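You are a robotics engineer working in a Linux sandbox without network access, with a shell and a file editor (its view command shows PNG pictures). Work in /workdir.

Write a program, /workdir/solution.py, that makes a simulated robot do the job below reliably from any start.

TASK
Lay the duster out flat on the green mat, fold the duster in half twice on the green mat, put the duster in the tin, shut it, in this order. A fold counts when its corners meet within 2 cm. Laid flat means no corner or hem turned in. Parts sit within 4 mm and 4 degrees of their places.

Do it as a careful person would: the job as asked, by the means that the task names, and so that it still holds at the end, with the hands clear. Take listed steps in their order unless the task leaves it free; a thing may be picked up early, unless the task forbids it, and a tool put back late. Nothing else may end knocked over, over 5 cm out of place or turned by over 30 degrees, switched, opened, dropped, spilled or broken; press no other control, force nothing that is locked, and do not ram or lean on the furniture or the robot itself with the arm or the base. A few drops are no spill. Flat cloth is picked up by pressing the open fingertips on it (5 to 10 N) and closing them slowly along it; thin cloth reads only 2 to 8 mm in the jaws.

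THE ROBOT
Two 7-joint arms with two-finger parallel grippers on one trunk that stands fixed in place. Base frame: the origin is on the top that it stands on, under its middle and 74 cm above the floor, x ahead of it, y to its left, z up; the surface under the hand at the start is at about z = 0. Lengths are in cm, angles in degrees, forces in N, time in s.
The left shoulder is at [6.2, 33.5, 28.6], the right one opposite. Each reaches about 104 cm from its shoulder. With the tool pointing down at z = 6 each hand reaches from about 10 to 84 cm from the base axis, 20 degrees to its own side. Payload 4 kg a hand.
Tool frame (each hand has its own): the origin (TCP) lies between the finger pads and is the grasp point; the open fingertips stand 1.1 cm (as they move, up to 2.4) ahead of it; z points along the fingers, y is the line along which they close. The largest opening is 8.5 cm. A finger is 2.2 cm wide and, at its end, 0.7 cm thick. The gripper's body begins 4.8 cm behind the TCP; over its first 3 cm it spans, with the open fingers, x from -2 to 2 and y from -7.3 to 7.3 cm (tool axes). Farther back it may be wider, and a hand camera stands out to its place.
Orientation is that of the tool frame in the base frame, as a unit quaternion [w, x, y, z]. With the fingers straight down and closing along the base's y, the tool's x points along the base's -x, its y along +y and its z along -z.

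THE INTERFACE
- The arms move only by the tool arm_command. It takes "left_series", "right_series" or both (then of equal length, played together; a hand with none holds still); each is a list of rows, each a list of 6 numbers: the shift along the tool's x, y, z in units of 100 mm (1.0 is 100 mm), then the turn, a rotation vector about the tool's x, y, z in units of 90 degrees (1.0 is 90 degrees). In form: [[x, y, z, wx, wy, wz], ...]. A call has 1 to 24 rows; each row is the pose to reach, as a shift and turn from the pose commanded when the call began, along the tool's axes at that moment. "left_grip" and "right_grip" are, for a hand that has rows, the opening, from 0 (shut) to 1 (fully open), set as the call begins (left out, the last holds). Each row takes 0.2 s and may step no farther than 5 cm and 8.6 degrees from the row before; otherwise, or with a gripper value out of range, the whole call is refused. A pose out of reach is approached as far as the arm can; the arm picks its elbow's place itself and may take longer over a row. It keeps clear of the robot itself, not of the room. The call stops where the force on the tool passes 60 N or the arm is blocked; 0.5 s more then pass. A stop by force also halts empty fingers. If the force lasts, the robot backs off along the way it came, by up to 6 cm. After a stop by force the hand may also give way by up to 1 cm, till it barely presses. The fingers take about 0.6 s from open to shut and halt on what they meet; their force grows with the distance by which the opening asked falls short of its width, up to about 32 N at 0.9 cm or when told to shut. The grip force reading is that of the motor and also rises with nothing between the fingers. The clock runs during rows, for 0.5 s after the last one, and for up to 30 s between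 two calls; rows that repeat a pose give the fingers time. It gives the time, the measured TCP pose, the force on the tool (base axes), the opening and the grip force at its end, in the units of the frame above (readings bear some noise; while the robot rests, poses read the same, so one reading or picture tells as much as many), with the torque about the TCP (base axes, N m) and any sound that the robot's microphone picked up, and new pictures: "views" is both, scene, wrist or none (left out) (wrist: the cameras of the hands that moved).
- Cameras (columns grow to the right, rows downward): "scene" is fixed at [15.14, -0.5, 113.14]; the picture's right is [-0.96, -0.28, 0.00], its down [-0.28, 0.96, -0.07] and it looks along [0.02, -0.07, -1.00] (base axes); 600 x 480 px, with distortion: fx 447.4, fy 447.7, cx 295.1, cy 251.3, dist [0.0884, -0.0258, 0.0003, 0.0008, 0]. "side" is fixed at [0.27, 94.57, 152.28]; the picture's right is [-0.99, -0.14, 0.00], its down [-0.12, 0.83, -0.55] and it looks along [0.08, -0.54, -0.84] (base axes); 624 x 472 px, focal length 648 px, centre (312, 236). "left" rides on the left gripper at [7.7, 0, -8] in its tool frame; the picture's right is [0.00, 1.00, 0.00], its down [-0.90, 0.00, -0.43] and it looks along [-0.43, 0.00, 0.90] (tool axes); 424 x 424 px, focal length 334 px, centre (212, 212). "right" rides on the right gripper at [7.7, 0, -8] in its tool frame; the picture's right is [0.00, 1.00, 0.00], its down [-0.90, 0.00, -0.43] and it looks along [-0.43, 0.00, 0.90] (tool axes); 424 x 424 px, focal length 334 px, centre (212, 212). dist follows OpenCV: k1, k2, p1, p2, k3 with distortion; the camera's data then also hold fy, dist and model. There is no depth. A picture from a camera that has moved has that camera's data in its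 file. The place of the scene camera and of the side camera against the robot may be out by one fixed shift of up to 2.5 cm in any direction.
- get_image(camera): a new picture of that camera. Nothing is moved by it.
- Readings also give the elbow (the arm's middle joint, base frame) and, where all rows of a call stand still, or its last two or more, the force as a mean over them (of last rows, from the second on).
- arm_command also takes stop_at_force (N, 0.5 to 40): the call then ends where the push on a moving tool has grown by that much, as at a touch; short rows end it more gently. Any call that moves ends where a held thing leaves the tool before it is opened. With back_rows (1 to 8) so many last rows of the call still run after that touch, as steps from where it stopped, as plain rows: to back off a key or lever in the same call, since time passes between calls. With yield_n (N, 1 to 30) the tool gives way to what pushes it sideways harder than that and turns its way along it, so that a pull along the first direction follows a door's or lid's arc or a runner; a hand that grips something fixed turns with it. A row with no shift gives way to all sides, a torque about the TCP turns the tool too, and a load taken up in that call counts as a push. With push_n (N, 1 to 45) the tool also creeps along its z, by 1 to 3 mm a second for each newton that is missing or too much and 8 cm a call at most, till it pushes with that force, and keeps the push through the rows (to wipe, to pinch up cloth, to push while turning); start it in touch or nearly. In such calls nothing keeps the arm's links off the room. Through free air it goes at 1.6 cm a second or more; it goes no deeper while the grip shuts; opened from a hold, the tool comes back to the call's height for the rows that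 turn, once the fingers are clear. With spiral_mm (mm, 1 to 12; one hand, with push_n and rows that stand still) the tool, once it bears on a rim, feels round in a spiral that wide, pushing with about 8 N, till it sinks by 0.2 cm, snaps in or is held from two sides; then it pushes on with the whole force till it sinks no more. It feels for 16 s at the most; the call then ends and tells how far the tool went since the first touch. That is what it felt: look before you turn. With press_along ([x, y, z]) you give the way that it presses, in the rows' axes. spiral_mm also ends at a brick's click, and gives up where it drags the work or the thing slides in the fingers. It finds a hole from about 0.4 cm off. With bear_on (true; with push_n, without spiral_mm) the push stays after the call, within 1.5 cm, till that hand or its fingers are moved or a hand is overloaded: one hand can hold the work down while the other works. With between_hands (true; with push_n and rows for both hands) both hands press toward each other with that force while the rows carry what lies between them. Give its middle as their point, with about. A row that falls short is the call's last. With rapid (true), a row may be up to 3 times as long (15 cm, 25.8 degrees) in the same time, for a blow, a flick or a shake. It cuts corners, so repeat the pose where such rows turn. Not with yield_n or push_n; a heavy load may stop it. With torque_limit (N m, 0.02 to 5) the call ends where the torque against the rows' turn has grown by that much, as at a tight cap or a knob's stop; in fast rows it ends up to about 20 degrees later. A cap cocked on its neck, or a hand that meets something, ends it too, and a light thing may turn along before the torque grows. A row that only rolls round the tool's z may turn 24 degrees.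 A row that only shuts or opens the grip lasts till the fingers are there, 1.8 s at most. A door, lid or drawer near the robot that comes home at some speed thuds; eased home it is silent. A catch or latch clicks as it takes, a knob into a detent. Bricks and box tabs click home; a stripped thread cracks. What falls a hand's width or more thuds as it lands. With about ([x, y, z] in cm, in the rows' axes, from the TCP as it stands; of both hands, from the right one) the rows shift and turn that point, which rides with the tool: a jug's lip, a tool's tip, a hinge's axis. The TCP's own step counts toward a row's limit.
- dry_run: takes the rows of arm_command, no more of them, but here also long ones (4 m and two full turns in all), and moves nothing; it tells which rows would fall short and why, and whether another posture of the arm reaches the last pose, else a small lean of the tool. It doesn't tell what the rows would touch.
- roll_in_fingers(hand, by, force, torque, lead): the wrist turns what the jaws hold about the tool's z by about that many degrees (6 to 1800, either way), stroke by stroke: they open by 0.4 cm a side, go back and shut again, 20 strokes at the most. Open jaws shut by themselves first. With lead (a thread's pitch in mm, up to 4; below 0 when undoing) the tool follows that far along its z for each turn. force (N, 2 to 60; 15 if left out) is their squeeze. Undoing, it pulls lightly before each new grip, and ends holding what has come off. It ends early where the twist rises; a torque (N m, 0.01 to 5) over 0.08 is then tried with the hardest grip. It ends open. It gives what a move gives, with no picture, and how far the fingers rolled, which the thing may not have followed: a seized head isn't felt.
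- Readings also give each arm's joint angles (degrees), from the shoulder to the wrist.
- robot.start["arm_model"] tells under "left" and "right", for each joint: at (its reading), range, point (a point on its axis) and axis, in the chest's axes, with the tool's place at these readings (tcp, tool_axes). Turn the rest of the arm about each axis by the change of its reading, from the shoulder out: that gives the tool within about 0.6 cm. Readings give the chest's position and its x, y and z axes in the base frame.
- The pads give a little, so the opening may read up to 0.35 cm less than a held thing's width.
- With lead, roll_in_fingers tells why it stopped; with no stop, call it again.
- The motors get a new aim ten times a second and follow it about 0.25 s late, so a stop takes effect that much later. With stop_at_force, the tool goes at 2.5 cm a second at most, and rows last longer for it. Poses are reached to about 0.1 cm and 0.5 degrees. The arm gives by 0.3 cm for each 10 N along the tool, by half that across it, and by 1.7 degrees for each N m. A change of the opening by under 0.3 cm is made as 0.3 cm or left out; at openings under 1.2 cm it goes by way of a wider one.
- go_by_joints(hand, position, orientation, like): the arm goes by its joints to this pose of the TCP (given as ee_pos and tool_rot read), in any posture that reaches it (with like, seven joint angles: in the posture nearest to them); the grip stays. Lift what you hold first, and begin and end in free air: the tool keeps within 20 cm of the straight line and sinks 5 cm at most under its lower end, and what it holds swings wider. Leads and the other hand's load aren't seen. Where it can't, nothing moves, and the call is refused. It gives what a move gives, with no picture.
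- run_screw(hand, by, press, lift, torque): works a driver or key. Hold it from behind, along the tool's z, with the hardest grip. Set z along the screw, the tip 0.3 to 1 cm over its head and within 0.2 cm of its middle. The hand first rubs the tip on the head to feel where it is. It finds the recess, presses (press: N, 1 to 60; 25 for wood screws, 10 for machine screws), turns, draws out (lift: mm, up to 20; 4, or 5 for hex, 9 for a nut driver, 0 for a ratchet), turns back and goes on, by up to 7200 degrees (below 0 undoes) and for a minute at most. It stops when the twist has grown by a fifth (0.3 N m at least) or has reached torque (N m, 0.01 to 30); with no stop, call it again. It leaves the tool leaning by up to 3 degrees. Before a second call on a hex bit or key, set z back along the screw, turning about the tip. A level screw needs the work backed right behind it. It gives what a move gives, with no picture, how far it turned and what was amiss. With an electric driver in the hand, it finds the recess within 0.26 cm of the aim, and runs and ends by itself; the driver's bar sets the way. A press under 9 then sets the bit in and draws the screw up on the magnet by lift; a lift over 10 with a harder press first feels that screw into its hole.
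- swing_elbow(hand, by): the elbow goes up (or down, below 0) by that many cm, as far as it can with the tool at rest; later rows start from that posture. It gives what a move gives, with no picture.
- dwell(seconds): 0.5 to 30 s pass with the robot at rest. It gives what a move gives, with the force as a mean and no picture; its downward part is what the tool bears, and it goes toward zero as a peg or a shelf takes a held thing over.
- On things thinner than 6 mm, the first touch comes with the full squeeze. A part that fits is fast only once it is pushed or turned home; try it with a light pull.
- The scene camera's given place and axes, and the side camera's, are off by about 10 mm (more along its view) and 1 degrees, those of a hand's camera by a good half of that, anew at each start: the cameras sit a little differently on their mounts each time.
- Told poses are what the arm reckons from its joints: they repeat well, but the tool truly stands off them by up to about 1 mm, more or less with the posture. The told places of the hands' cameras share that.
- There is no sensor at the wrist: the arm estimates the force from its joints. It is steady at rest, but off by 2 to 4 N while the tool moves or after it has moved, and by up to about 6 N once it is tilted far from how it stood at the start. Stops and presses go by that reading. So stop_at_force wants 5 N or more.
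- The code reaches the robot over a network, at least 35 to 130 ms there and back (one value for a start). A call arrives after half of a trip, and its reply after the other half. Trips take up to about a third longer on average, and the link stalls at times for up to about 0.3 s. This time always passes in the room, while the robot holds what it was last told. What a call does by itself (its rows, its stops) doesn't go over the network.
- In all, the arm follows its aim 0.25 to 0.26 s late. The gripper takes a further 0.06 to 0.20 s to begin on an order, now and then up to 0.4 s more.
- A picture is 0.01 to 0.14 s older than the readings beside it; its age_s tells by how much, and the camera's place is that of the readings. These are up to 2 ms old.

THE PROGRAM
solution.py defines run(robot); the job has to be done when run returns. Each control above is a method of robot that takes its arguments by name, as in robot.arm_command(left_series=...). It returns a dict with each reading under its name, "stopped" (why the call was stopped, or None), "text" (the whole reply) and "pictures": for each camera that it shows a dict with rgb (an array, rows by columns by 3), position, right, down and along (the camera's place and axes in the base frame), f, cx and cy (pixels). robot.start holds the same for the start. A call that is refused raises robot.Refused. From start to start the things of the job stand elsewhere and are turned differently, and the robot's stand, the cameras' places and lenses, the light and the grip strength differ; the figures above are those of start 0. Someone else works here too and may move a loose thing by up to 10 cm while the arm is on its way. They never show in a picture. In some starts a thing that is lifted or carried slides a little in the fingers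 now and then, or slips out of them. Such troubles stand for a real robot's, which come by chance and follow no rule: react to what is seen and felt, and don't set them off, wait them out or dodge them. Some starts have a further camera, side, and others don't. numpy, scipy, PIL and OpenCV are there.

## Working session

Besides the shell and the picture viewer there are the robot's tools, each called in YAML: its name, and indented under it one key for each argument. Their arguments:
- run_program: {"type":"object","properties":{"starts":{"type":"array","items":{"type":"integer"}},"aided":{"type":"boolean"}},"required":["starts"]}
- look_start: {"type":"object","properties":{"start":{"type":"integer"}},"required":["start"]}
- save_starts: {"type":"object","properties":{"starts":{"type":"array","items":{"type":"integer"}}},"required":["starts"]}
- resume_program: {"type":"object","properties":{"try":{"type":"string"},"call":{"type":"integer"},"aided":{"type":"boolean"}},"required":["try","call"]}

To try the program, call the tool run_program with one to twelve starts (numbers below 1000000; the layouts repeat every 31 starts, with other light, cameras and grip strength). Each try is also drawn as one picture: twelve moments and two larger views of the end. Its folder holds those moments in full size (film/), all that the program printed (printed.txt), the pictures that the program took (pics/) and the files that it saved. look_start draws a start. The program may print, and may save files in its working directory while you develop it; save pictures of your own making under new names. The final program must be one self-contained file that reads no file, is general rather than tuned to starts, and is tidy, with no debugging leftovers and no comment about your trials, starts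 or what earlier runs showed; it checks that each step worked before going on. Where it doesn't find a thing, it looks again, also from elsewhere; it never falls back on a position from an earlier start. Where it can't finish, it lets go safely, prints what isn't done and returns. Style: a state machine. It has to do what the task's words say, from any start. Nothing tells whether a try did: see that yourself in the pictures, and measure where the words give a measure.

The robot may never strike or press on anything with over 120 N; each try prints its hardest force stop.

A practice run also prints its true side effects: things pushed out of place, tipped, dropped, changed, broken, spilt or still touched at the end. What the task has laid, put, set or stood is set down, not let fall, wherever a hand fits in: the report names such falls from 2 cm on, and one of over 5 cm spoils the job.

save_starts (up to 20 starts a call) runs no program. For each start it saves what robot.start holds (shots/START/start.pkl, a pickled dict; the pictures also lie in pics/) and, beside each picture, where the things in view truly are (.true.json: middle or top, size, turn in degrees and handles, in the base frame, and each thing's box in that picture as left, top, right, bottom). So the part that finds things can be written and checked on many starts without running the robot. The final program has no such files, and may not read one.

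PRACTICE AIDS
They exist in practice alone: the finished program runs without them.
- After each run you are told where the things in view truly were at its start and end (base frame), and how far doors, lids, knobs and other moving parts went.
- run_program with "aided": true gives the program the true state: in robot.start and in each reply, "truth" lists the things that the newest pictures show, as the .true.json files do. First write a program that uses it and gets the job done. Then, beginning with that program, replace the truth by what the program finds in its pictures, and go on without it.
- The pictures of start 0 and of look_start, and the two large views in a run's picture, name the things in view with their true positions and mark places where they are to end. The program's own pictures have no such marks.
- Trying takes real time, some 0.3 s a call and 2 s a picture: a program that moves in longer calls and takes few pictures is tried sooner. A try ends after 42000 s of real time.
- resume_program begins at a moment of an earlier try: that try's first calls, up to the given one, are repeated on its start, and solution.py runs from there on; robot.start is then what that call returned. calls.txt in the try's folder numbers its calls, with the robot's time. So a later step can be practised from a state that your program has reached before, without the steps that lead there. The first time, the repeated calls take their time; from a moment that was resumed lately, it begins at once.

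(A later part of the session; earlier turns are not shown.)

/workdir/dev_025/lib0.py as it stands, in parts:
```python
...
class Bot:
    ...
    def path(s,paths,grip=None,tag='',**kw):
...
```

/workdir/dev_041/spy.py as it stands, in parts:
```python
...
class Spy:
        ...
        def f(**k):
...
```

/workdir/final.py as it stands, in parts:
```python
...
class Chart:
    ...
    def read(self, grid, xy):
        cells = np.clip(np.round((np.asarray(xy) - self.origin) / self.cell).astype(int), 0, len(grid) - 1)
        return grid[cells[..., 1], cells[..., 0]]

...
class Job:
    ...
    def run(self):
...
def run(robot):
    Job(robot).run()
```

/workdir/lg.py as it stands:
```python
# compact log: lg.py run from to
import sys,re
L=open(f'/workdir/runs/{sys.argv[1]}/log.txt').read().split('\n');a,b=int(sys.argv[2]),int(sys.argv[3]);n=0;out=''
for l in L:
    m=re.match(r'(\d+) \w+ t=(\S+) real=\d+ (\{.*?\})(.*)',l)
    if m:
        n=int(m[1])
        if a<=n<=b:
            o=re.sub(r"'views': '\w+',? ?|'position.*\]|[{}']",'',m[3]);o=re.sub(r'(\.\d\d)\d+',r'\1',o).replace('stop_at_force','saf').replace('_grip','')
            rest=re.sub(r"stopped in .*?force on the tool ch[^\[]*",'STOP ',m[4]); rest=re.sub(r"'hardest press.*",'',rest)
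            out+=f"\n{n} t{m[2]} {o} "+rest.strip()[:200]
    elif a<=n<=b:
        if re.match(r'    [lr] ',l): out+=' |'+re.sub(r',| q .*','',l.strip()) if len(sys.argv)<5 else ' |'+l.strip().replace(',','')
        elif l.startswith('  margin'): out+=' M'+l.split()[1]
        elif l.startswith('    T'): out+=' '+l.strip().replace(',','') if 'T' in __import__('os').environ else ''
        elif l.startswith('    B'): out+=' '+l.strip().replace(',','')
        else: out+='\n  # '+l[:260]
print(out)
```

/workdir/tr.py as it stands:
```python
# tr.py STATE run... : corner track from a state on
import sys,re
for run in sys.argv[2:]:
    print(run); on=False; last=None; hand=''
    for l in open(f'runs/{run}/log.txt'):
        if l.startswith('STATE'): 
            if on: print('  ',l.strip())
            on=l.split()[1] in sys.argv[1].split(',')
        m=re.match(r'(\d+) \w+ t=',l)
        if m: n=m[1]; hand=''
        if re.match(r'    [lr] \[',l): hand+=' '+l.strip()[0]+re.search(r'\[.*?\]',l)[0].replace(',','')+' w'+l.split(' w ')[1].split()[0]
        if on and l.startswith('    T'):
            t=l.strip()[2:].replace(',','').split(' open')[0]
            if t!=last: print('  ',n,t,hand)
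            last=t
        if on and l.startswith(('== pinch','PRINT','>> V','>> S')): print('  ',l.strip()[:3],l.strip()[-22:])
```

```bash
cd /workdir && python3 t18.py 042; python3 t19.py 042; python3 t20.py 042; for s in 125 126 128 129 135 139 140 141 143 144 145 146; do echo "$s: $(grep STATE runs/042_start$s/log.txt | awk '{print $2}' | uniq -c | awk '{printf "%s%s ", $2, ($1>1?"x"$1:"")}') $(grep -o 'real=[0-9]*' runs/042_start$s/log.txt | tail -1)"; done
```

```text
runs/042_start125
  flat@216 0.97 z[0.7, 0.7, 0.9, 0.4]
  V aside 0.9 layers 3.6
  f1@244 [1.8 1.8]
     pinch  False w0.0
     pinch  True w0.92
runs/042_start126
  flat@111 0.98 z[0.3, 0.9, 1.2, 0.5]
  V aside 1.3 layers 3.2
  f1@138 [0.4 0.5]
     pinch  True w0.25
  check_folds@171 max1.6 xy1.6 z[0.9, 0.5, 0.8, 0.6] top2.5
  V aside 1.3 layers 3.2
  S1
     pinch  True w0.36
     pinch  True w0.44
  check_tin@229 max3.2 xy3.2 z[0.6, 0.5, 0.5, 0.5] top4.1
runs/042_start128
  flat@112 0.97 z[0.5, 0.9, 1.0, 0.3]
  V aside 0.3 layers 3.6
  f1@139 [0.8 1. ]
     pinch  True w0.2
  check_folds@172 max2.5 xy2.5 z[0.7, 0.3, 0.6, 0.3] top2.7
  V aside 0.3 layers 3.6
  S0
     pinch  True w0.44
  check_tin@209 max3.9 xy3.9 z[0.8, 0.6, 0.5, 0.5] top3.6
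runs/042_start129
  flat@100 0.97 z[0.3, 1.0, 0.8, 0.3]
  V aside 0.9 layers 3.6
  f1@127 [0.7 0.8]
     pinch  True w0.36
  check_folds@160 max2.2 xy2.2 z[0.4, 0.3, 0.5, 0.3] top2.0
  V aside 0.9 layers 3.6
  S1
     pinch  True w0.53
  check_tin@200 max2.5 xy2.5 z[0.6, 0.5, 0.6, 0.5] top2.3
  check_tin@217 max2.5 xy2.5 z[0.6, 0.5, 0.6, 0.5] top2.3
runs/042_start135
  flat@110 0.98 z[0.3, 0.3, 1.4, 0.3]
  V aside 1.3 layers 3.2
  f1@137 [0.4 1.3]
     pinch  True w0.2
  check_folds@170 max2.4 xy2.4 z[0.5, 0.6, 0.5, 0.3] top2.2
  V aside 1.3 layers 3.2
  S0
     pinch  True w0.41
  check_tin@207 max2.5 xy2.4 z[0.6, 0.5, 0.8, 0.5] top2.7
runs/042_start139
  flat@206 0.97 z[0.3, 0.3, 1.6, 0.5]
  V aside 0.3 layers 3.6
  f1@233 [1.2 1.5]
     pinch  True w0.2
runs/042_start140
  flat@102 0.98 z[0.3, 1.0, 0.9, 0.3]
  V aside 0.9 layers 3.6
  f1@129 [0.7 1.1]
     pinch  True w0.36
  check_folds@162 max3.1 xy3.1 z[0.5, 0.3, 0.4, 0.3] top3.6
  V aside 0.9 layers 3.6
  S0
     pinch  True w0.53
  check_tin@199 max5.1 xy5.1 z[0.5, 0.5, 0.7, 0.7] top3.7
runs/042_start141
  flat@102 0.99 z[0.3, 0.9, 1.0, 0.8]
  V aside 1.3 layers 3.2
  f1@129 [0.6 1. ]
     pinch  True w0.22
  check_folds@162 max1.8 xy1.8 z[0.7, 0.3, 0.5, 0.3] top2.3
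  V aside 1.3 layers 3.2
  S1
     pinch  True w0.67
  check_tin@211 max3.0 xy3.0 z[0.6, 0.5, 0.7, 0.5] top2.5
runs/042_start143
  flat@101 0.97 z[0.8, 0.9, 1.0, 0.3]
  V aside 0.3 layers 3.6
  f1@128 [0.6 1. ]
     pinch  True w0.48
  check_folds@161 max1.7 xy1.7 z[1.1, 0.3, 0.4, 0.3] top2.3
  V aside 0.3 layers 3.6
  S0
     pinch  True w0.84
  check_tin@198 max2.3 xy2.3 z[1.2, 0.5, 0.7, 0.5] top2.4
runs/042_start144
  flat@111 0.99 z[0.3, 0.9, 0.9, 0.3]
  V aside 0.9 layers 3.6
  f1@138 [0.6 0.7]
     pinch  True w0.24
  check_folds@171 max2.3 xy2.3 z[0.4, 0.3, 0.5, 0.3] top1.9
  V aside 0.9 layers 3.6
  S1
     pinch  True w0.52
  check_tin@210 max2.2 xy2.2 z[0.6, 0.5, 0.6, 0.5] top2.2
  check_tin@224 max2.2 xy2.2 z[0.6, 0.5, 0.6, 0.5] top2.2
  check_tin@238 max2.2 xy2.2 z[0.6, 0.5, 0.6, 0.5] top2.2
  PRINT shut: the lid's knob does not come into the fingers
  check_tin@278 max2.1 xy2.1 z[0.6, 0.5, 0.6, 0.5] top2.2
runs/042_start145
  flat@103 0.98 z[0.8, 0.3, 0.7, 0.3]
  V aside 1.3 layers 3.2
  f1@130 [0.2 0.9]
     pinch  True w0.2
  check_folds@163 max2.2 xy2.1 z[1.6, 0.9, 0.5, 0.4] top2.7
  V aside 1.3 layers 3.2
  S0
     pinch  True w0.53
  check_tin@199 max1.9 xy1.9 z[1.7, 1.3, 0.8, 0.5] top3.0
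runs/042_start146
  flat@102 0.98 z[0.8, 1.0, 1.0, 0.3]
  V aside 0.3 layers 3.6
  f1@129 [0.4 1. ]
     pinch  True w0.15
  check_folds@162 max1.2 xy1.0 z[1.3, 0.5, 0.4, 0.3] top2.4
  V aside 0.3 layers 3.6
  S1
     pinch  True w0.31
     pinch  True w0.37
     pinch  True w0.43
125 0.9/3.6      f1 [-0.3  1.3][-0.6 -1.7]
126 1.3/3.2 S1   f1 [ 0.2 -0.3][-0.2 -0.3] | fol 1.6 [-0.6 -0.4][ 0.4  0.8][ 0.0 -0.6] z0.3 | tin 3.2 [-1.0  1.9][-0.2  3.2][-0.6  1.4] at[-6.0  1.5]
128 0.3/3.6 S0   f1 [ 0.1 -0.4][ 0.0 -0.5] | fol 2.5 [-1.4  0.0][ 0.1  1.7][-0.2 -0.8] z0.4 | tin 3.9 [-2.0 -1.0][-1.0  0.7][-2.2 -3.0] at[-6.3  5.3]
129 0.9/3.6 S1   f1 [ 0.3 -0.1][ 0.1 -0.3] | fol 2.2 [ 0.2  1.0][ 0.4  1.9][ 0.1 -0.3] z0.2 | tin 2.5 [ 0.0  1.0][ 0.5  2.2][-0.1 -0.2] at[-7.5  4.2] | tin 2.5 [ 0.0  1.0][ 0.5  2.2][-0.1 -0.2] at[-7.5  4.2]
135 1.3/3.2 S0   f1 [ 0.0  0.3][ 0.3 -0.4] | fol 2.4 [-0.2  0.2][ 0.8  1.5][-0.1 -0.7] z0.3 | tin 2.5 [-0.4  0.8][ 0.5  2.2][-0.2 -0.1] at[-6.7  4.5]
139 0.3/3.6      f1 [ 0.6 -0.3][-0.5  1.1]
140 0.9/3.6 S0   f1 [ 0.4 -0.4][-0.2 -0.6] | fol 3.1 [-0.1  0.8][ 0.5  2.2][-0.2 -0.8] z0.2 | tin 5.1 [-1.5 -2.4][-1.1 -1.0][-2.3 -4.5] at[-6.6  7.3]
141 1.3/3.2 S1   f1 [ 0.1 -0.1][ 0.0 -0.3] | fol 1.8 [-0.4  0.5][ 0.6  1.3][-0.1 -0.4] z0.4 | tin 3.0 [-0.4  0.9][ 0.9  2.4][-0.3 -0.4] at[-6.6  5.3]
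143 0.3/3.6 S0   f1 [ 0.3 -0.2][-0.2 -0.1] | fol 1.7 [-1.0  0.7][-0.6  1.4][-0.1 -0.2] z0.8 | tin 2.3 [-0.6  0.6][-0.1  1.9][-0.4 -0.4] at[-6.7  5.4]
144 0.9/3.6 S1   f1 [ 0.2 -0.2][ 0.0 -0.2] | fol 2.3 [ 0.0  1.2][ 0.4  2.0][ 0.1 -0.3] z0.2 | tin 2.2 [-0.0  1.2][ 0.1  2.0][-0.3 -0.3] at[-7.3  4.8] | tin 2.2 [-0.0  1.2][ 0.1  2.0][-0.3 -0.3] at[-7.3  4.8] | tin 2.2 [-0.0  1.2][ 0.1  2.0][-0.3 -0.3] at[-7.3  4.8] | tin 2.1 [-0.1  1.2][ 0.0  1.8][-0.3 -0.3] at[-7.3  4.8]
145 1.3/3.2 S0   f1 [ 0.1 -0.2][-0.1 -0.4] | fol 2.2 [-0.5  0.0][ 0.6  1.3][-0.1 -0.7] z1.2 | tin 1.9 [-1.1 -0.4][-0.2  1.2][-0.3 -0.5] at[-7.4  5.1]
146 0.3/3.6 S1   f1 [ 0.1 -0.2][-0.1  0.3] | fol 1.2 [-0.4  0.1][ 0.1  0.9][-0.1 -0.1] z1.0
042 125 L14w4.20[ 0.0  0.6] L3w0.92[ 0.5  0.9] L8w0.96[ 1.9  1.6] L4w0.96[ 0.2  0.4] L14w2.36[ 0.3  0.1] L14w2.36[ 0.1  0.4] R27w0.24[-1.5 -1.0] R27w3.44[-1.1 -0.6]
042 126 L3w0.29[ 0.3  1.5] L7w0.21[ 0.2  3.1] L4w0.21[-0.1  1.4] L14w2.39[ 0.0  1.0] R26w0.25[-0.4  0.5] R26w3.44[-0.2  0.8] END[-0.8  0.0]
042 128 L3w0.40[ 0.7  1.7] L8w0.16[ 0.8  3.8] L4w0.16[-0.1  1.3] L14w2.36[ 0.1  1.6] R26w0.24[-0.4  1.1] END[-0.9  0.5]
042 129 L3w0.87[ 0.9  1.0] L3w0.36[ 1.4  1.4] L4w0.31[ 0.5  0.7] L14w2.41[ 0.8  0.8] R26w0.25[ 0.4  0.4] R26w3.44[ 0.7  1.0] END[ 0.0 -0.1]
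042 135 L3w0.20[ 0.5  1.3] L7w0.20[ 0.4  3.0] L4w0.20[ 0.2  1.6] R26w0.24[ 0.6  1.6] R26w3.43[ 0.8  2.0] END[ 0.0  1.0]
042 139 L3w0.20[ 0.5  1.1] L8w0.20[ 0.6  3.6] L4w0.20[ 0.4  1.1] L4w0.20[ 0.8  1.2] L14w2.39[ 0.4  1.7] R26w3.44[-0.3  0.8]
042 140 L3w0.36[ 0.9  1.2] L8w0.36[ 0.9  2.7] L4w0.36[ 0.5  1.3] L4w2.38[ 0.7  0.9] R26w3.43[ 0.6  0.3] END[ 0.4  0.6]
042 141 L3w0.44[ 0.5  0.8] L3w0.22[ 0.6  1.2] L7w0.18[ 0.4  1.8] L4w0.18[ 0.1  1.2] R26w3.44[ 0.4  1.4] END[-0.3  0.6]
042 143 L3w0.48[ 0.4  0.6] L8w0.48[ 1.3  1.7] L4w0.48[ 0.2  0.3] R26w0.25[-0.5 -0.2] END[-1.1 -1.0]
042 144 L3w0.92[ 1.1  1.0] L3w0.24[ 1.3  1.3] L8w0.24[ 2.0  1.7] L4w0.24[ 0.7  0.7] R26w3.44[ 0.6  0.4] END[ 0.4  0.6]
042 145 L3w0.23[ 0.4  1.2] L7w0.20[ 0.4  2.7] L4w0.20[ 0.2  1.8] L14w2.41[ 0.4  1.4] R26w0.23[ 0.1  1.0] R26w3.43[ 0.1  1.4] END[-0.4  0.6]
042 146 L3w0.15[ 0.7  0.9] L8w0.15[ 0.7  1.6] L4w0.15[ 0.0  0.2] R26w3.44[ 0.0  0.5] END[-0.6 -0.2]
125: find_things make_roomx2 spreadx9 fold_once fold_twice  real=4035
126: find_things make_roomx3 spreadx4 fold_once fold_twice check_folds put_backx2 stow check_tin shut  real=3738
128: find_things make_roomx2 spreadx4 fold_once fold_twice check_folds put_backx2 stow check_tin shut check_lid  real=3384
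129: find_things make_roomx2 spreadx4 fold_once fold_twice check_folds put_backx2 stow check_tin shut check_lid check_tin shut check_lid  real=3410
135: find_things make_roomx3 spreadx4 fold_once fold_twice check_folds put_backx2 stow check_tin shut check_lid  real=3332
139: find_things make_roomx3 spreadx10 fold_once fold_twice  real=3948
140: find_things make_roomx2 spreadx4 fold_once fold_twice check_folds put_backx2 stow check_tin shut check_lid  real=3265
141: find_things make_roomx2 spreadx4 fold_once fold_twice check_folds put_backx3 stow check_tin shut check_lid  real=3414
143: find_things make_roomx2 spreadx4 fold_once fold_twice check_folds put_backx2 stow check_tin shut check_lid  real=3442
144: find_things make_roomx2 spreadx4 fold_once fold_twice check_folds put_backx2 stow check_tin shut check_lid check_tin shut check_lid check_tin shutx2 check_lidx2 check_tin shut  real=3705
145: find_things make_roomx2 spreadx4 fold_once fold_twice check_folds put_backx2 stow check_tin shut check_lid  real=3193
146: find_things make_roomx2 spreadx4 fold_once fold_twice check_folds put_backx2 stow  real=3819
```

```bash
cd /workdir && cat c.py | head -30; python3 tr.py stow 042_start140 042_start128 042_start129 | cut -c1-220; ls runs/042_start140/*.pkl | tr '\n' ' ' | sed 's/runs.042_start140.//g'
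```

```text
# c.py cols size run n[cam] ... : crop of the scene picture round the duster (or raw wrist with l/r/w)
import sys;from ld import *
cols,H=int(sys.argv[1]),int(sys.argv[2]);ims=[];C=dict(l='left',r='right',s='scene',d='side')
for a in sys.argv[3:]:
    if '_' in a: run=a;continue
    n=int(a.rstrip('lrsdw')); d=ld(run,n); P=d['pictures']
    for c in a.lstrip('0123456789') or 's':
        name=C.get(c) or [k for k in P if k in('left','right')][0]
        if name not in P: ims.append(np.zeros((H,H,3),np.uint8)); continue
        p=P[name]; im=p['rgb'][:,:,::-1]
        if c in 'sd':
            t=[t for t in d['truth'] if t['name']=='duster']; x=np.array(t[0]['centre'] if t else [24,15,0])-p['position']; v=np.array([p['right'],p['down'],p['along']])@x
            u=(int(p['cx']+p['f']*v[0]/v[2]),int(p['cy']+p['f']*v[1]/v[2])); im=cv2.getRectSubPix(np.ascontiguousarray(im),(150,150),u)
        im=np.uint8(255*(cv2.resize(im,(H,H),interpolation=cv2.INTER_AREA if H<im.shape[0] else cv2.INTER_CUBIC)/255.)**.8)
        cv2.putText(im,f'{run[:3]}.{run[9:]} {n}{c}',(3,14),0,.5,(0,0,255),1);ims.append(im)
while len(ims)%cols: ims.append(0*ims[0])
cv2.imwrite('/workdir/m.png',np.vstack([np.hstack(ims[i:i+cols]) for i in range(0,len(ims),cols)]))
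042_start140
   178 [[18.1 29.7 0.5] [18.7 31.1 0.3] [18.0 28.1 0.4] [18.2 28.9 0.3]] top 3.6  r[19.44 21.45 37.57] w8.51
   >>  >> S0
   191 [[18.1 29.4 0.4] [18.6 31.0 0.3] [18.0 28.1 0.4] [18.2 28.9 0.3]] top 4.1  r[24.78 19.56 2.86] w0.53
   192 [[18.1 29.4 0.5] [18.6 31.0 0.3] [18.0 28.1 0.4] [18.2 28.9 0.3]] top 4.2  r[24.77 19.57 3.23] w0.53
   ==  0 10.00 88.70] -> True
   193 [[18.3 26.5 9.7] [18.1 25.1 8.0] [16.5 23.5 11.0] [18.8 22.5 6.6]] top 21.6  r[24.77 22.86 21.31] w0.49
   194 [[29.5 -9.5 9.4] [29.8 -11.1 8.0] [28.9 -13.3 11.1] [31.8 -13.3 6.4]] top 21.5  r[36.75 -9.93 21.24] w0.49
   195 [[30.0 -8.4 9.3] [30.1 -9.8 7.8] [28.7 -12.1 10.9] [31.7 -13.1 6.4]] top 21.5  r[36.75 -9.94 21.23] w0.49
   196 [[26.6 2.7 5.4] [26.6 1.4 3.9] [25.1 -1.1 7.0] [28.0 -1.3 2.4]] top 17.5  r[33.27 0.52 17.28] w0.49
   197 [[28.8 -11.8 0.7] [28.8 -10.2 0.5] [28.7 -13.9 0.7] [29.6 -8.8 0.7]] top 4.3  r[39.02 -16.32 3.81] w0.49
   198 [[28.8 -11.6 0.6] [28.8 -10.1 0.5] [28.7 -13.8 0.7] [29.5 -8.8 0.7]] top 3.8  r[39.37 -17.44 4.02] w2.87
   STATE check_tin after call 199 t 411.0
042_start128
   188 [[16.9 28.9 0.7] [18.4 30.6 0.3] [18.1 28.1 0.6] [18.3 28.9 0.3]] top 2.7  r[20.7 19.36 37.87] w8.52
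   >>  >> S0
   201 [[16.5 28.7 0.8] [18.0 30.8 0.3] [17.9 28.3 0.5] [18.3 28.7 0.3]] top 3.4  r[24.46 19.57 2.89] w0.44
   202 [[16.3 28.3 0.8] [17.8 30.4 0.3] [17.8 27.9 0.5] [18.2 28.5 0.3]] top 3.7  r[24.56 19.4 3.28] w0.44
   ==  0 10.00 92.25] -> True
   203 [[16.5 23.9 10.2] [17.9 23.4 7.9] [16.7 23.0 11.0] [18.8 21.4 8.1]] top 21.8  r[24.4 22.69 21.4] w0.4
   204 [[32.2 -15.8 10.0] [33.5 -15.4 7.8] [32.8 -16.6 11.1] [35.5 -16.4 8.0]] top 21.6  r[39.23 -12.13 21.32] w0.4
   205 [[32.5 -16.1 10.0] [33.9 -15.7 7.8] [33.0 -16.8 11.1] [36.1 -17.0 8.1]] top 21.6  r[39.24 -12.1 21.3] w0.4
   206 [[24.5 -7.2 6.2] [25.9 -6.9 3.9] [25.2 -8.3 7.2] [27.4 -7.4 4.0]] top 17.6  r[31.89 -3.66 17.28] w0.4
   207 [[32.4 -17.0 0.8] [32.1 -15.0 0.6] [33.6 -18.6 0.5] [33.3 -14.8 0.5]] top 4.2  r[43.77 -17.01 3.9] w0.4
   208 [[32.5 -17.1 0.8] [32.2 -15.1 0.6] [33.6 -18.7 0.5] [33.4 -15.0 0.5]] top 4.1  r[44.55 -17.92 4.2] w2.8
   STATE check_tin after call 209 t 453.6
042_start129
   177 [[17.8 29.7 0.4] [18.0 30.6 0.3] [17.7 28.4 0.5] [17.6 28.7 0.3]] top 2.0  r[23.02 18.18 37.88] w8.51
   >>  >> S1
   192 [[17.7 29.7 0.4] [18.1 31.1 0.3] [17.8 28.9 0.4] [17.6 28.8 0.3]] top 3.0  r[24.58 20.24 2.89] w0.81
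   193 [[17.7 29.8 0.4] [18.1 31.3 0.3] [17.8 29.1 0.4] [17.6 28.8 0.3]] top 3.5  r[24.51 20.3 3.26] w0.53
   ==  0 10.00 89.75] -> True
   194 [[17.8 24.6 9.4] [18.5 24.0 7.6] [17.6 23.2 9.6] [18.0 22.8 9.0]] top 21.6  r[24.53 23.54 21.36] w0.53
   195 [[39.6 -2.4 9.4] [40.3 -3.2 7.5] [39.3 -3.5 9.5] [39.6 -4.0 8.9]] top 21.5  r[45.99 -4.77 21.33] w0.53
   196 [[39.7 -2.2 9.4] [40.3 -3.0 7.5] [39.3 -3.5 9.5] [39.5 -4.0 8.9]] top 21.6  r[45.96 -4.72 21.34] w0.53
   197 [[42.7 10.1 5.3] [43.3 9.3 3.5] [42.2 8.4 5.4] [42.4 8.0 4.8]] top 17.4  r[48.76 6.7 17.19] w0.53
   198 [[39.0 -1.8 0.6] [39.7 -0.7 0.5] [38.6 -2.9 0.6] [38.8 -2.8 0.5]] top 4.5  r[44.6 -10.72 4.04] w0.53
   199 [[39.1 -1.6 0.6] [39.8 -0.5 0.5] [38.6 -2.8 0.6] [38.8 -2.6 0.5]] top 4.1  r[44.27 -11.89 4.19] w2.91
   STATE check_tin after call 200 t 445.6
r000.pkl r002.pkl r004.pkl r007.pkl r009.pkl r014.pkl r016.pkl r019.pkl r021.pkl r024.pkl r033.pkl r034.pkl r038.pkl r040.pkl r056.pkl r059.pkl r070.pkl r079.pkl r080.pkl r082.pkl r084.pkl r085.pkl r086.pkl r087.pkl r092.pkl r095.pkl r102.pkl r104.pkl r116.pkl r125.pkl r127.pkl r128.pkl r129.pkl r133.pkl r136.pkl r145.pkl r146.pkl r147.pkl r148.pkl r149.pkl r150.pkl r151.pkl r152.pkl r153.pkl r155.pkl r156.pkl r160.pkl r161.pkl r164.pkl r167.pkl r176.pkl r178.pkl r180.pkl r191.pkl r192.pkl r193.pkl r194.pkl r195.pkl r196.pkl r197.pkl r198.pkl r201.pkl r204.pkl r214.pkl r217.pkl 
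```

```bash
cd /workdir && python3 c.py 6 300 042_start140 156w 160w 178r 180r 192r 193d 193r 196r 197r 198r 201r 164s 042_start129 158w 177r 179r 193r 194d 199r
```

```text
(no output)
```

View /workdir/m.png

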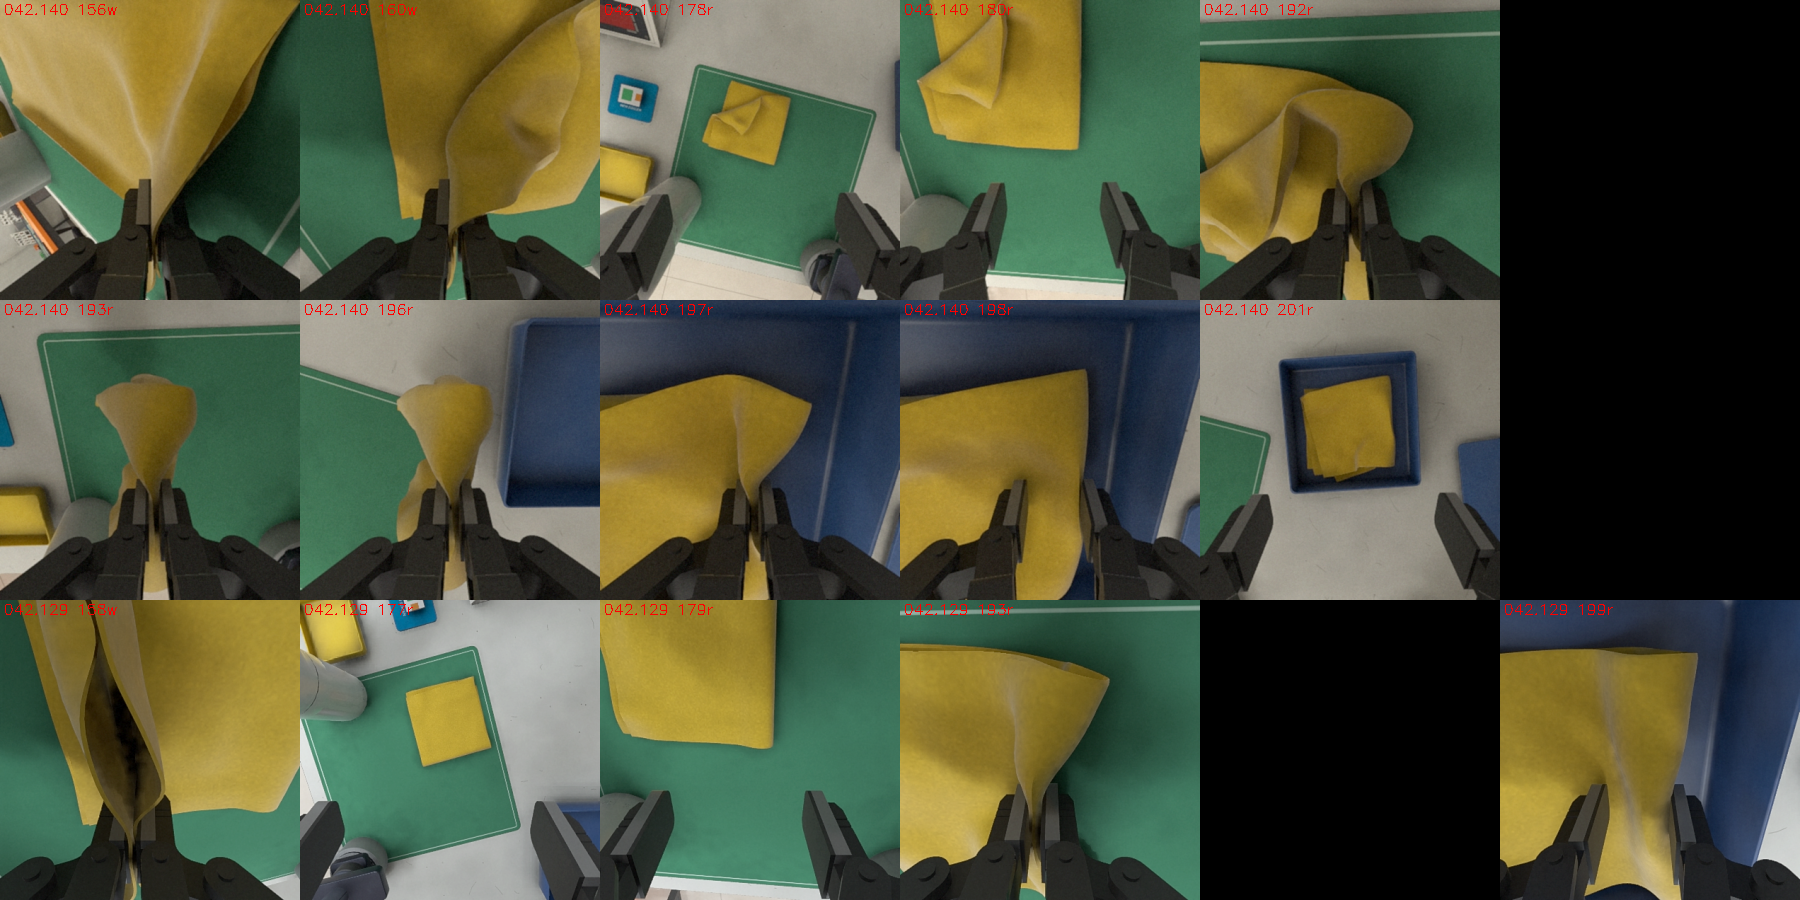

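```bash
cd /workdir && cat > pk.py <<'EOF'
# pk.py RUN : packet close view (hover before stow) and in tin
import sys,glob,re,os,subprocess
args=[];a2=[]
for d in sorted(glob.glob(f'runs/{sys.argv[1]}_start*')):
    L=open(d+'/log.txt').read(); run=os.path.basename(d); have=sorted(int(f[-7:-4]) for f in glob.glob(d+'/r*.pkl'))
    m=re.search(r'STATE stow after call (\d+)',L)
    if not m: continue
    n=[h for h in have if h>int(m[1])]
    args+=[run,f'{n[1]}w']
    m=re.search(r'STATE check_tin after call (\d+)',L)
    if m: args+=[f'{[h for h in have if h>int(m[1])][0]}w']
    else: args+=[f'{have[-1]}w']
subprocess.run(['python3','c.py','6','300']+args)
EOF
python3 pk.py 042
```

```text
(no output)
```

View /workdir/m.png

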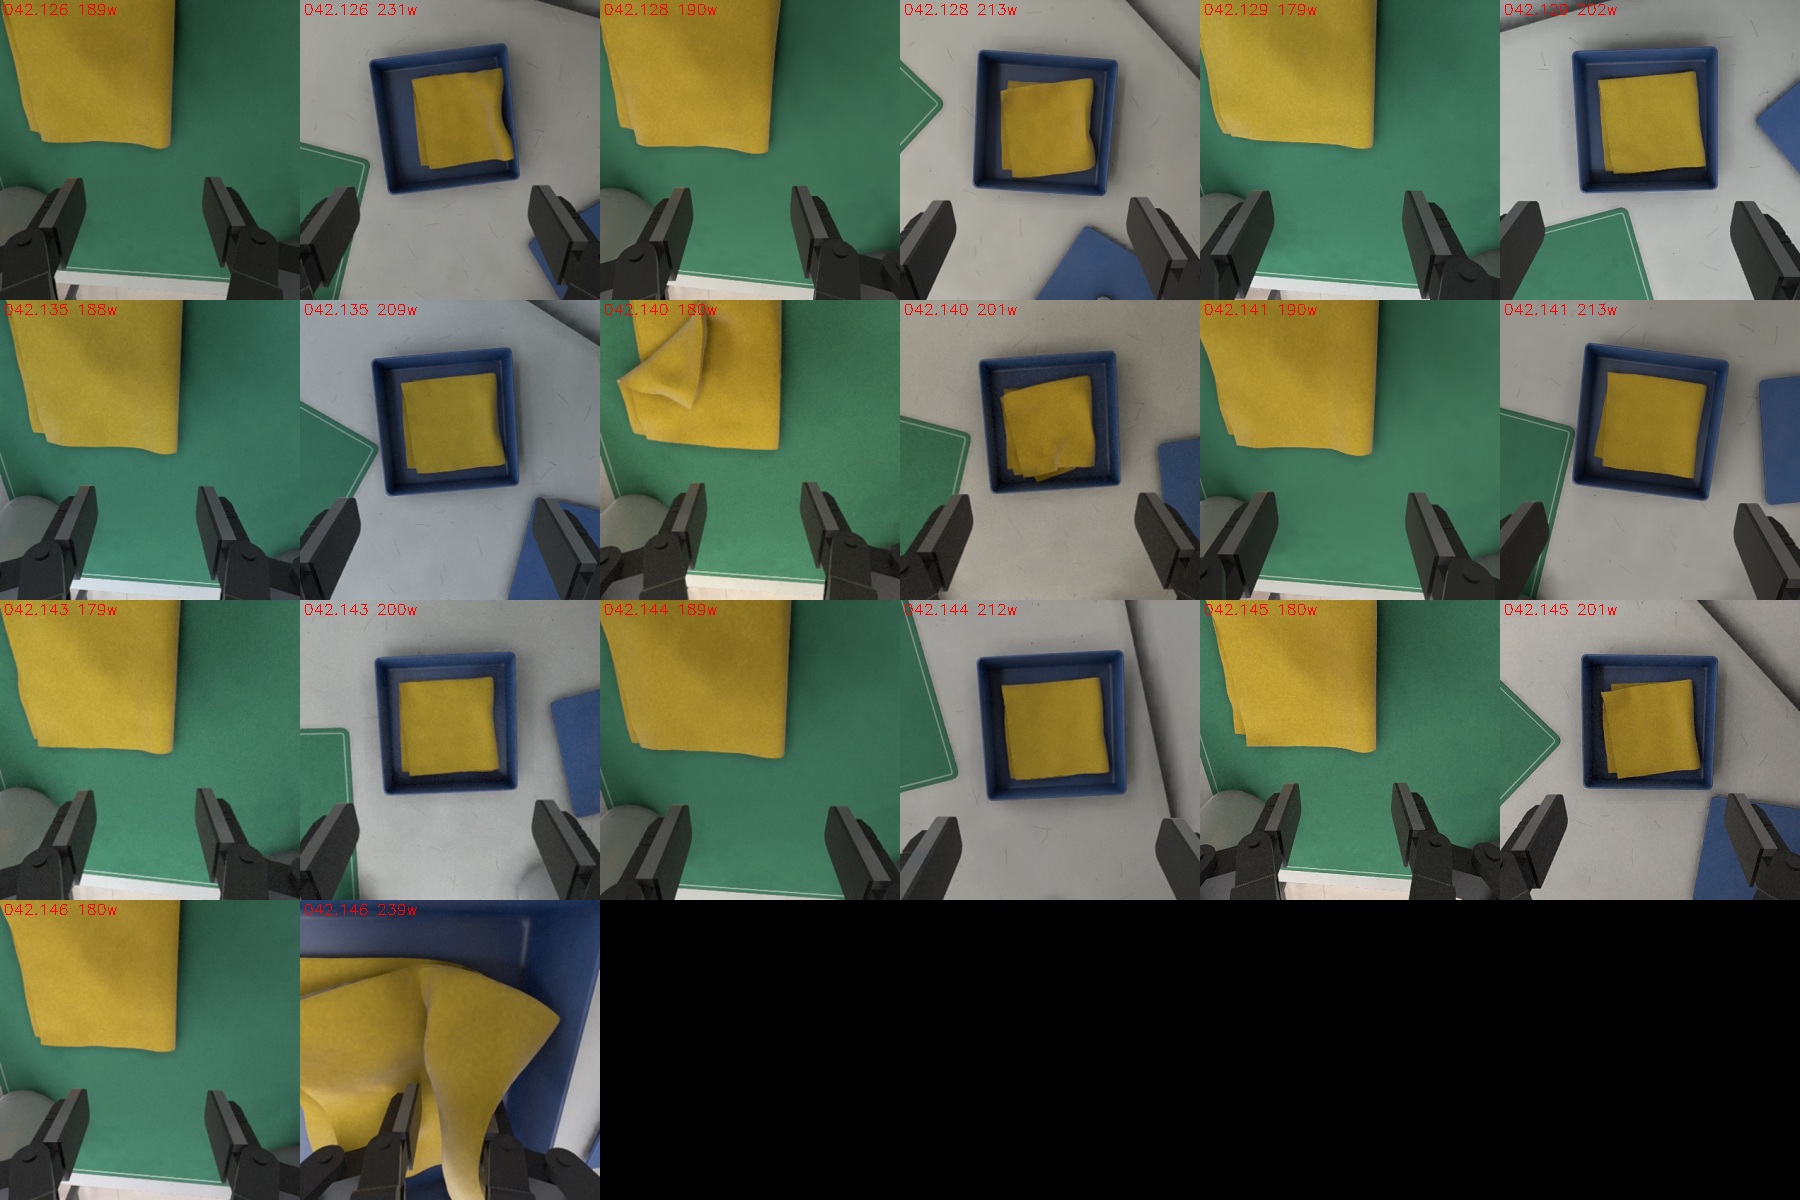

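```bash
cd /workdir && cat t19.py; for r in 037 038 039 040; do echo $r; python3 t19.py $r | grep tin | cut -c1-175; done; python3 lg.py 042_start128 190 203 | cut -c1-170
```

```text
# corner offsets (against the mean of the two lowest layers) per stage
import sys,glob,re,ast,numpy as np
np.set_printoptions(precision=1,suppress=True,floatmode='fixed',sign=' ')
for d in sorted(glob.glob(f'runs/{sys.argv[1]}_start*'),key=lambda s:int(s.split('start')[-1])):
    st=None; out=[]; order=None; pend=False; S=''; yaw=None
    for l in open(d+'/log.txt'):
        if l.startswith('STATE'): st=l.split()[1]; pend=True
        if l.startswith('>> V aside') and not S: S=l.split()[3]+'/'+l.split()[5]
        if l.startswith('>> S'): S+=' '+l[3:].strip()
        if l.startswith('    B tin ['): tin=np.array(ast.literal_eval(l[l.index('['):l.index(']')+1])); ty=float(l.split(']')[1].split()[0])
        if l.startswith('    T'):
            T=np.array(ast.literal_eval(l[6:l.index(' top')]))
            if st=='fold_once' and order is None and T[:,0].max()>25: pass
            if st=='spread' or (st=='fold_once' and False): F=T
            if pend and st=='fold_twice':
                near=np.argsort(T[:,1])[:2]; far=np.argsort(T[:,1])[2:]
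                o=[near[np.argmin(T[near,2])],near[np.argmax(T[near,2])],far[np.argmax(T[far,2])],far[np.argmin(T[far,2])]]
                order=o; out.append('f1 '+str((T[o[1]]-T[o[0]])[:2])+str((T[o[2]]-T[o[3]])[:2])); pend=False
            if pend and st in('check_folds','check_tin') and order:
                pend=False; P=T[order]; D=np.linalg.norm(P[:,None]-P,axis=-1).max(); R=P-P[3]
                if st=='check_tin':
                    c=P[:,:2].mean(0)-tin[:2]; a=np.degrees(np.arctan2(c[1],c[0]))-135; a=ty+90*round((a-ty)/90); a=np.radians(a)
                    R[:,:2]=R[:,:2]@np.array([[np.cos(a),-np.sin(a)],[np.sin(a),np.cos(a)]]); b=(P[3,:2]-tin[:2])@np.array([[np.cos(a),-np.sin(a)],[np.sin(a),np.cos(a)]])
                out.append(f'{st[6:9]} {D:.1f} '+''.join(str(r[:2]) for r in R[:3])+(f' z{R[:3,2].max():.1f}' if st!='check_tin' else ' at'+str(b)))
    print(d[14:].ljust(3),S.ljust(12),' | '.join(out))
037
8    S1          f1 [ 0.2 -0.1][ 0.1 -0.2] | fol 0.9 [ 0.2 -0.6][-0.1 -0.1][-0.1 -0.3] z0.6 | tin 1.5 [-0.3 -1.3][ 0.2 -0.1][-0.3 -0.2] at[-6.4  7.5]
10   S1          f1 [ 0.1  0.2][ 0.1 -0.3] | fol 2.2 [ 0.4 -1.4][ 0.4 -1.5][ 0.0 -0.4] z-0.7 | tin 2.3 [-1.2  0.2][-2.1 -0.1][-1.4 -0.4] at[-4.9  5.0]
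12   S1          f1 [ 0.1 -0.3][-0.1 -0.4] | f1 [-0.1  0.2][ 0.0 -0.4] | fol 1.3 [ 0.3  0.2][ 0.5  1.0][ 0.0  1.0] z0.5 | tin 14.8 [10.9 -9.9][  9.1 -11.0][-1.4 -1.8] at[-5.4 
16   S2          f1 [-0.1 -1.0][-0.1 -0.8] | fol 3.7 [-0.3 -2.6][-0.3 -3.4][ 0.6  0.2] z-1.3 | tin 3.6 [-1.8  0.1][-3.3 -0.9][ 0.1  0.4] at[-4.2  6.7]
18   S1          f1 [ 0.3 -0.3][ 0.2 -0.2] | fol 3.1 [ 2.2 -2.0][ 1.9 -1.5][ 0.2 -0.1] z1.0 | tin 3.7 [ 0.7 -0.5][ 1.2  0.6][-0.3  3.1] at[-6.6  4.2]
20   S1          f1 [ 0.1  0.4][ 0.0 -0.3] | fol 4.3 [-0.4 -3.4][-0.5 -3.0][ 0.7 -3.8] z-1.5 | tin 5.1 [-4.9 -0.1][-4.9  0.0][-4.8 -0.8] at[-2.7  7.0]
22   S1          f1 [ 0.2 -0.5][-0.2  0.1] | fol 15.8 [ 2.3 -7.3][  0.5 -15.6][  0.5 -15.8] z0.9 | tin 18.7 [-6.8  4.2][-16.8  -4.0][-16.8  -5.8] at[ 8.2  9.1]
24   S1          f1 [ 0.5  0.0][ 0.1 -0.2] | f1 [ 0.6 -0.1][ 0.1 -0.2] | fol 1.0 [ 0.7 -0.6][ 0.7  0.1][ 0.1 -0.2] z0.5 | tin 4.9 [-4.3  0.6][-3.3  2.1][-4.4  1.9] at[-2.4  5.
25   S1          f1 [ 0.3 -0.2][ 0.0 -0.5] | fol 8.9 [-1.2 -8.5][-1.1 -8.8][-1.1 -8.6] z0.4 | tin 16.9 [  9.6 -13.8][ 0.5 -5.6][-1.6 -1.2] at[-6.3  6.5]
26   S1          f1 [ 0.3 -0.3][ 0.0 -0.5] | fol 1.0 [-0.6 -0.4][-0.5  0.1][-0.1 -0.3] z0.7 | tin 5.1 [-4.9  0.8][-4.3  2.1][-4.7  2.0] at[-1.6  5.6]
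038
0    S1          f1 [ 0.1 -0.3][-0.4  0.7] | fol 4.3 [-1.0 -0.1][ 3.2 -0.5][-0.2  0.7] z0.5 | tin 2.3 [-0.9 -0.1][ 0.5  1.7][-0.7 -0.1] at[-6.8  5.0]
3    S0          f1 [-0.1 -0.5][-0.2 -0.3] | fol 1.6 [ 0.9 -1.2][-0.1  0.0][-0.3 -0.2] z0.9 | tin 1.5 [ 0.5 -1.3][ 0.6  0.2][-0.2 -0.0] at[-6.8  6.2] | tin 1.6 [ 0.3 -1.3][ 0.
7    S0          f1 [ 0.0  0.1][ 0.0  0.1] | fol 1.6 [ 0.6 -1.3][-0.4 -0.8][-0.1  0.1] z0.8 | tin 2.5 [-0.8 -2.4][ 0.1 -1.4][-0.3 -0.3] at[-7.8  6.6]
8    S0          f1 [ 0.2  0.0][ 0.5 -0.2] | fol 2.5 [-0.9 -1.1][ 1.5 -0.4][ 0.3 -0.1] z0.9 | tin 2.7 [-1.4 -2.1][ 0.1 -1.4][-0.4 -0.3] at[-6.5  7.5]
10   S2          f1 [ 0.2  0.2][ 0.2 -0.3] | fol 2.0 [-0.1 -1.5][-0.4 -1.4][ 0.0 -0.3] z1.3 | tin 1.6 [ 0.0 -0.9][-0.0 -0.4][ 0.0  0.4] at[-5.7  4.7]
12   S0          f1 [ 0.0 -0.4][ 0.1 -0.2] | fol 1.9 [ 0.3 -1.8][-0.3 -1.4][-0.1 -0.2] z0.4 | tin 2.7 [-0.2 -2.6][ 0.0 -1.4][-0.0 -0.1] at[-7.1  5.9]
14   S1          f1 [ 0.1  0.0][ 0.0  0.0] | fol 1.3 [-0.3 -1.2][-1.0 -0.1][-0.2  0.0] z0.5 | tin 1.2 [-0.3 -1.0][-0.2  0.2][-0.3  0.1] at[-6.7  6.7]
18   S2          f1 [ 0.2 -0.3][ 0.0 -0.1] | fol 3.4 [ 0.9 -0.1][ 0.6  1.8][-0.2 -0.3] z2.8 | tin 4.3 [-0.7  4.3][-1.7  3.1][-0.9  1.4] at[-3.0  1.5] | tin 4.3 [-0.7  4.3][-1.
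039
0   10.0/0.21 S0 f1 [ 0.1  0.0][-0.3  0.8] | fol 2.4 [-1.3  1.6][-0.3  2.4][-0.5  0.6] z0.6 | tin 2.5 [-1.4  1.3][-0.2  2.5][-0.6  0.8] at[-5.8  4.0]
3   10.0/0.25 S2 f1 [ 0.2 -0.4][-0.1 -0.4] | fol 2.5 [-0.6  0.2][ 0.8  1.7][-0.2 -0.6] z0.2 | tin 7.4 [-4.1  4.6][-2.7  6.9][-2.9  3.9] at[-0.9 -2.1]
6   10.0/0.25 S0 f1 [ 0.1 -0.1][-1.0  0.2] | fol 2.3 [-0.5  1.5][ 0.6  2.2][ 0.0  0.2] z0.4 | tin 1.6 [-1.6 -0.2][-0.7  1.1][-0.7 -0.3] at[-7.3  5.0]
7   9.0/0.21 S2  f1 [ 0.2 -0.2][-0.1 -0.1] | fol 2.5 [-0.8  0.7][ 0.6  2.1][-0.2 -0.3] z0.2 | tin 3.8 [-1.5  2.1][-0.2  3.8][-0.1  0.9] at[-4.3  1.1]
8   9.0/0.25 S0  f1 [ 0.0  0.6][ 0.3 -0.3] | fol 2.1 [-0.8  0.6][ 0.5  1.4][ 0.1 -0.6] z0.7 | tin 3.4 [-3.3 -0.9][-1.5  0.3][-2.0 -1.5] at[-4.5  5.3]
9   9.0/0.25 S2  f1 [ 0.4 -0.4][ 0.0  0.0] | fol 2.4 [-0.3  0.3][ 1.0  1.8][-0.1 -0.3] z0.2 | tin 7.1 [-5.4  4.6][-4.3  5.6][-4.6  4.1] at[-0.3 -3.0]
10  9.0/0.21 S0  f1 [ 0.2  0.1][ 0.1 -0.2] | fol 2.7 [-0.1  0.9][ 0.9  2.2][ 0.1 -0.4] z0.5 | tin 3.2 [-0.3  1.0][ 0.7  2.3][-0.5 -0.7] at[-8.1  4.0]
12  10.0/0.25 S0 f1 [ 0.1 -0.2][ 0.3 -0.3] | fol 2.3 [-0.6  0.2][ 0.8  1.7][ 0.0 -0.5] z0.2 | tin 2.5 [-0.5  0.5][ 0.7  1.9][-0.2 -0.5] at[-6.7  4.8]
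14  9.0/0.25 S2  f1 [ 0.2 -0.3][-0.1 -0.3] | fol 2.8 [-0.7  0.9][ 0.9  2.2][-0.1 -0.4] z0.4 | tin 4.3 [-1.7  2.7][ 0.1  4.3][-0.1  1.4] at[-3.8  2.1]
18  10.0/0.25 S2 f1 [ 0.2 -0.1][-0.1 -0.2] | fol 2.4 [-0.4  0.9][ 0.7  1.9][-0.1 -0.4] z0.8 | tin 4.3 [-1.0  2.9][ 0.0  4.3][ 0.3  1.4] at[-3.9  1.9]
26  9.0/0.25 S0  f1 [ 0.5  2.0][ 0.1  0.3] | fol 3.9 [ 2.0  3.4][ 2.3  0.7][ 0.1  0.3] z0.2 | tin 4.6 [ 2.2  3.7][ 3.1  3.3][ 0.1  0.6] at[-8.3  3.7]
040
125 10.0/0.5 S0  f1 [ 0.7  1.5][ 0.2  0.0] | fol 3.0 [ 0.8  2.6][ 1.7  2.5][ 0.4  0.0] z1.0 | tin 17.0 [-0.1 -1.1][ 3.9  4.5][ 15.4   5.9] at[-7.4  8.0]
126 10.0/0.5 S1  f1 [ 3.1 -1.0][ 0.1  1.5] | fol 2.4 [ 0.2  0.9][ 2.1  1.1][ 0.0  1.2] z0.2 | tin 2.5 [-1.5 -2.0][-0.4 -1.9][-1.5  0.3] at[-6.1  7.5]
128 10.0/0.5 S0  f1 [-1.2  0.9][ 0.2  1.1] | fol 1.8 [ 1.5 -0.1][ 1.1  0.2][ 0.1  0.9] z0.8 | tin 2.6 [ 0.6 -1.3][ 0.4 -1.1][ 0.2  1.3] at[-6.9  6.7] | tin 2.6 [ 0.6 -1.3][ 0.
129 10.0/0.5 S1  f1 [ 0.4 -0.3][-0.5 -0.2] | fol 2.2 [-1.0 -0.5][ 0.6  0.9][-0.3 -0.6] z0.4 | tin 2.4 [-0.9 -0.3][ 0.9  1.2][-0.3 -0.5] at[-6.6  4.9]
135 10.0/0.5 S0  f1 [ 0.0  0.0][-0.1 -0.2] | fol 2.2 [-0.7 -0.9][ 0.9  0.5][-0.2 -0.6] z0.7 | tin 2.6 [-1.1 -0.8][ 0.7  1.0][-0.5  0.3] at[-7.1  6.1]
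140 10.0/0.5 S0  f1 [-0.6  1.0][ 0.4  0.7] | fol 2.9 [ 2.5  1.1][ 1.6  1.1][ 0.0  0.7] z0.9 | tin 2.4 [ 1.5  0.2][ 1.8  1.5][-0.1  1.3] at[-5.0  4.4]
141 10.0/0.5 S1  f1 [ 0.3  0.0][ 0.1 -0.2] | fol 2.1 [-0.6 -0.9][ 1.0  0.4][-0.1 -0.6] z0.5 | tin 3.2 [-1.3 -2.8][ 0.6 -1.1][-0.9 -1.8] at[-6.6  7.5] | tin 3.2 [-1.3 -2.8][ 0.
143 10.0/0.5 S0  f1 [ 0.1  0.2][-0.1 -0.4] | fol 2.7 [-1.1 -0.7][ 1.0  0.9][-0.3 -0.8] z0.8 | tin 3.0 [-1.0 -2.1][ 1.2 -0.1][-0.4 -0.8] at[-6.5  7.0] | tin 3.0 [-1.0 -2.1][ 1.
144 10.0/0.5 S1  f1 [ 0.2  0.0][ 0.0 -0.1] | fol 3.1 [-1.9 -1.4][ 0.5  0.6][-0.1 -0.5] z0.3 | tin 3.0 [-1.8 -1.6][ 0.4  0.4][-0.3 -0.3] at[-6.5  6.1] | tin 3.0 [-1.8 -1.6][ 0.
146 10.0/0.5 S1  f1 [ 0.2  0.1][ 0.4  0.6] | fol 2.0 [-0.7 -0.1][ 0.8  1.0][ 0.1  0.1] z0.8 | tin 2.3 [-0.9 -0.7][ 1.0  0.6][-0.3  0.0] at[-5.7  7.7] | tin 2.3 [-0.9 -0.7][ 1.

190 t416.0  ['stops so far: 2'] |r [19.48 16.74 13.79] F [-2.1 1.8 -0.7] w 5.24 0.1 B tin [41.6 -15.0 2.5] -140.0 0 B tin lid [27.8 -41.8 1.8] -78.0 0
  # == hover [. right [24.4, 17.2, 0.5, 2.3, 0.2, -5.8] 5.20] -> Outline(a0.171 open0.49 [Tip([16.8, 15.6] 45 q0.95)])
  # == differs [] -> False
191 t417.8 right: 0.61 ['stops so far: 2'] |r [24.48 17.13 3.79] F [-0.2 1.0 -1.0] w 5.24 0.1
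192 t419.5 saf: 5 STOP ['stops so far: 2'] |r [24.5 17.13 2.55] F [-0.6 -2.4 -0.3] w 5.24 1.3
193 t420.5 push_n: 9.0 ['stops so far: 2'] |r [24.51 17.26 2.55] F [-0.4 -2.0 9.9] M [-0.27 0.02 0.14] w 5.32 2.5
194 t421.7 right: np.float64(0.52), push_n: 9.0 ['stops so far: 2'] |r [24.57 17.36 2.6] F [1.7 -6.8 9.4] M [-0.46 0.06 0.18] w 4.56 4.7
195 t422.9 right: np.float64(0.43), push_n: 9.0 ['stops so far: 2'] |r [24.55 17.71 2.68] F [1.1 -6.5 9.9] M [-0.46 0.07 0.16] w 3.8 4.3
196 t424.1 right: np.float64(0.34), push_n: 9.0 ['stops so far: 2'] |r [24.55 18.05 2.74] F [1.1 -7.8 10.0] M [-0.35 -0.08 0.11] w 2.92 4.3
197 t425.4 right: np.float64(0.25), push_n: 9.0 ['stops so far: 2'] |r [24.47 18.83 2.76] F [-0.8 -2.8 7.5] M [0.12 -0.28 0.11] w 2.0 1.2
198 t426.6 right: np.float64(0.16), push_n: 9.0 ['stops so far: 2'] |r [24.48 19.2 2.81] F [-1.8 -5.0 9.6] M [0.35 -0.54 0.07] w 1.28 1.4
199 t428.3 right: 0.05, push_n: 3.0 ['stops so far: 2'] |r [24.47 19.46 2.87] F [1.4 1.6 0.1] M [0.04 0.07 0.14] w 1.16 3.2
200 t429.6 right: 0.0, push_n: 2.0 ['stops so far: 2'] |r [24.46 19.57 2.89] F [-2.1 -1.4 2.2] M [0.5 0.03 -0.01] w 0.44 24.0
201 t430.4  ['stops so far: 2'] |r [24.46 19.57 2.89] F [-2.1 -1.4 2.2] w 0.44 23.9 B tin [41.6 -15.0 2.5] -140.0 0 B tin lid [27.8 -41.8 1.8] -78.0 0
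202 t431.2  ['stops so far: 2'] |r [24.56 19.4 3.28] F [-0.1 0.2 -0.3] w 0.44 24.3 B tin [41.6 -15.0 2.5] -140.0 0 B tin lid [27.8 -41.8 1.8] -78.0 0
  # == pinch [. right [24.5, 17.4, 0.5, 2.3, 0.2, -5.8] 5.20 10.00 92.25] -> True M6.6
203 t433.9  ['stops so far: 2'] |r [24.4 22.69 21.4] F [-0.5 1.9 -2.1] w 0.4 23.5 B tin [41.6 -15.0 2.5] -140.0 0 B tin lid [27.8 -41.8 1.8] -78.0 0 M11.2
```

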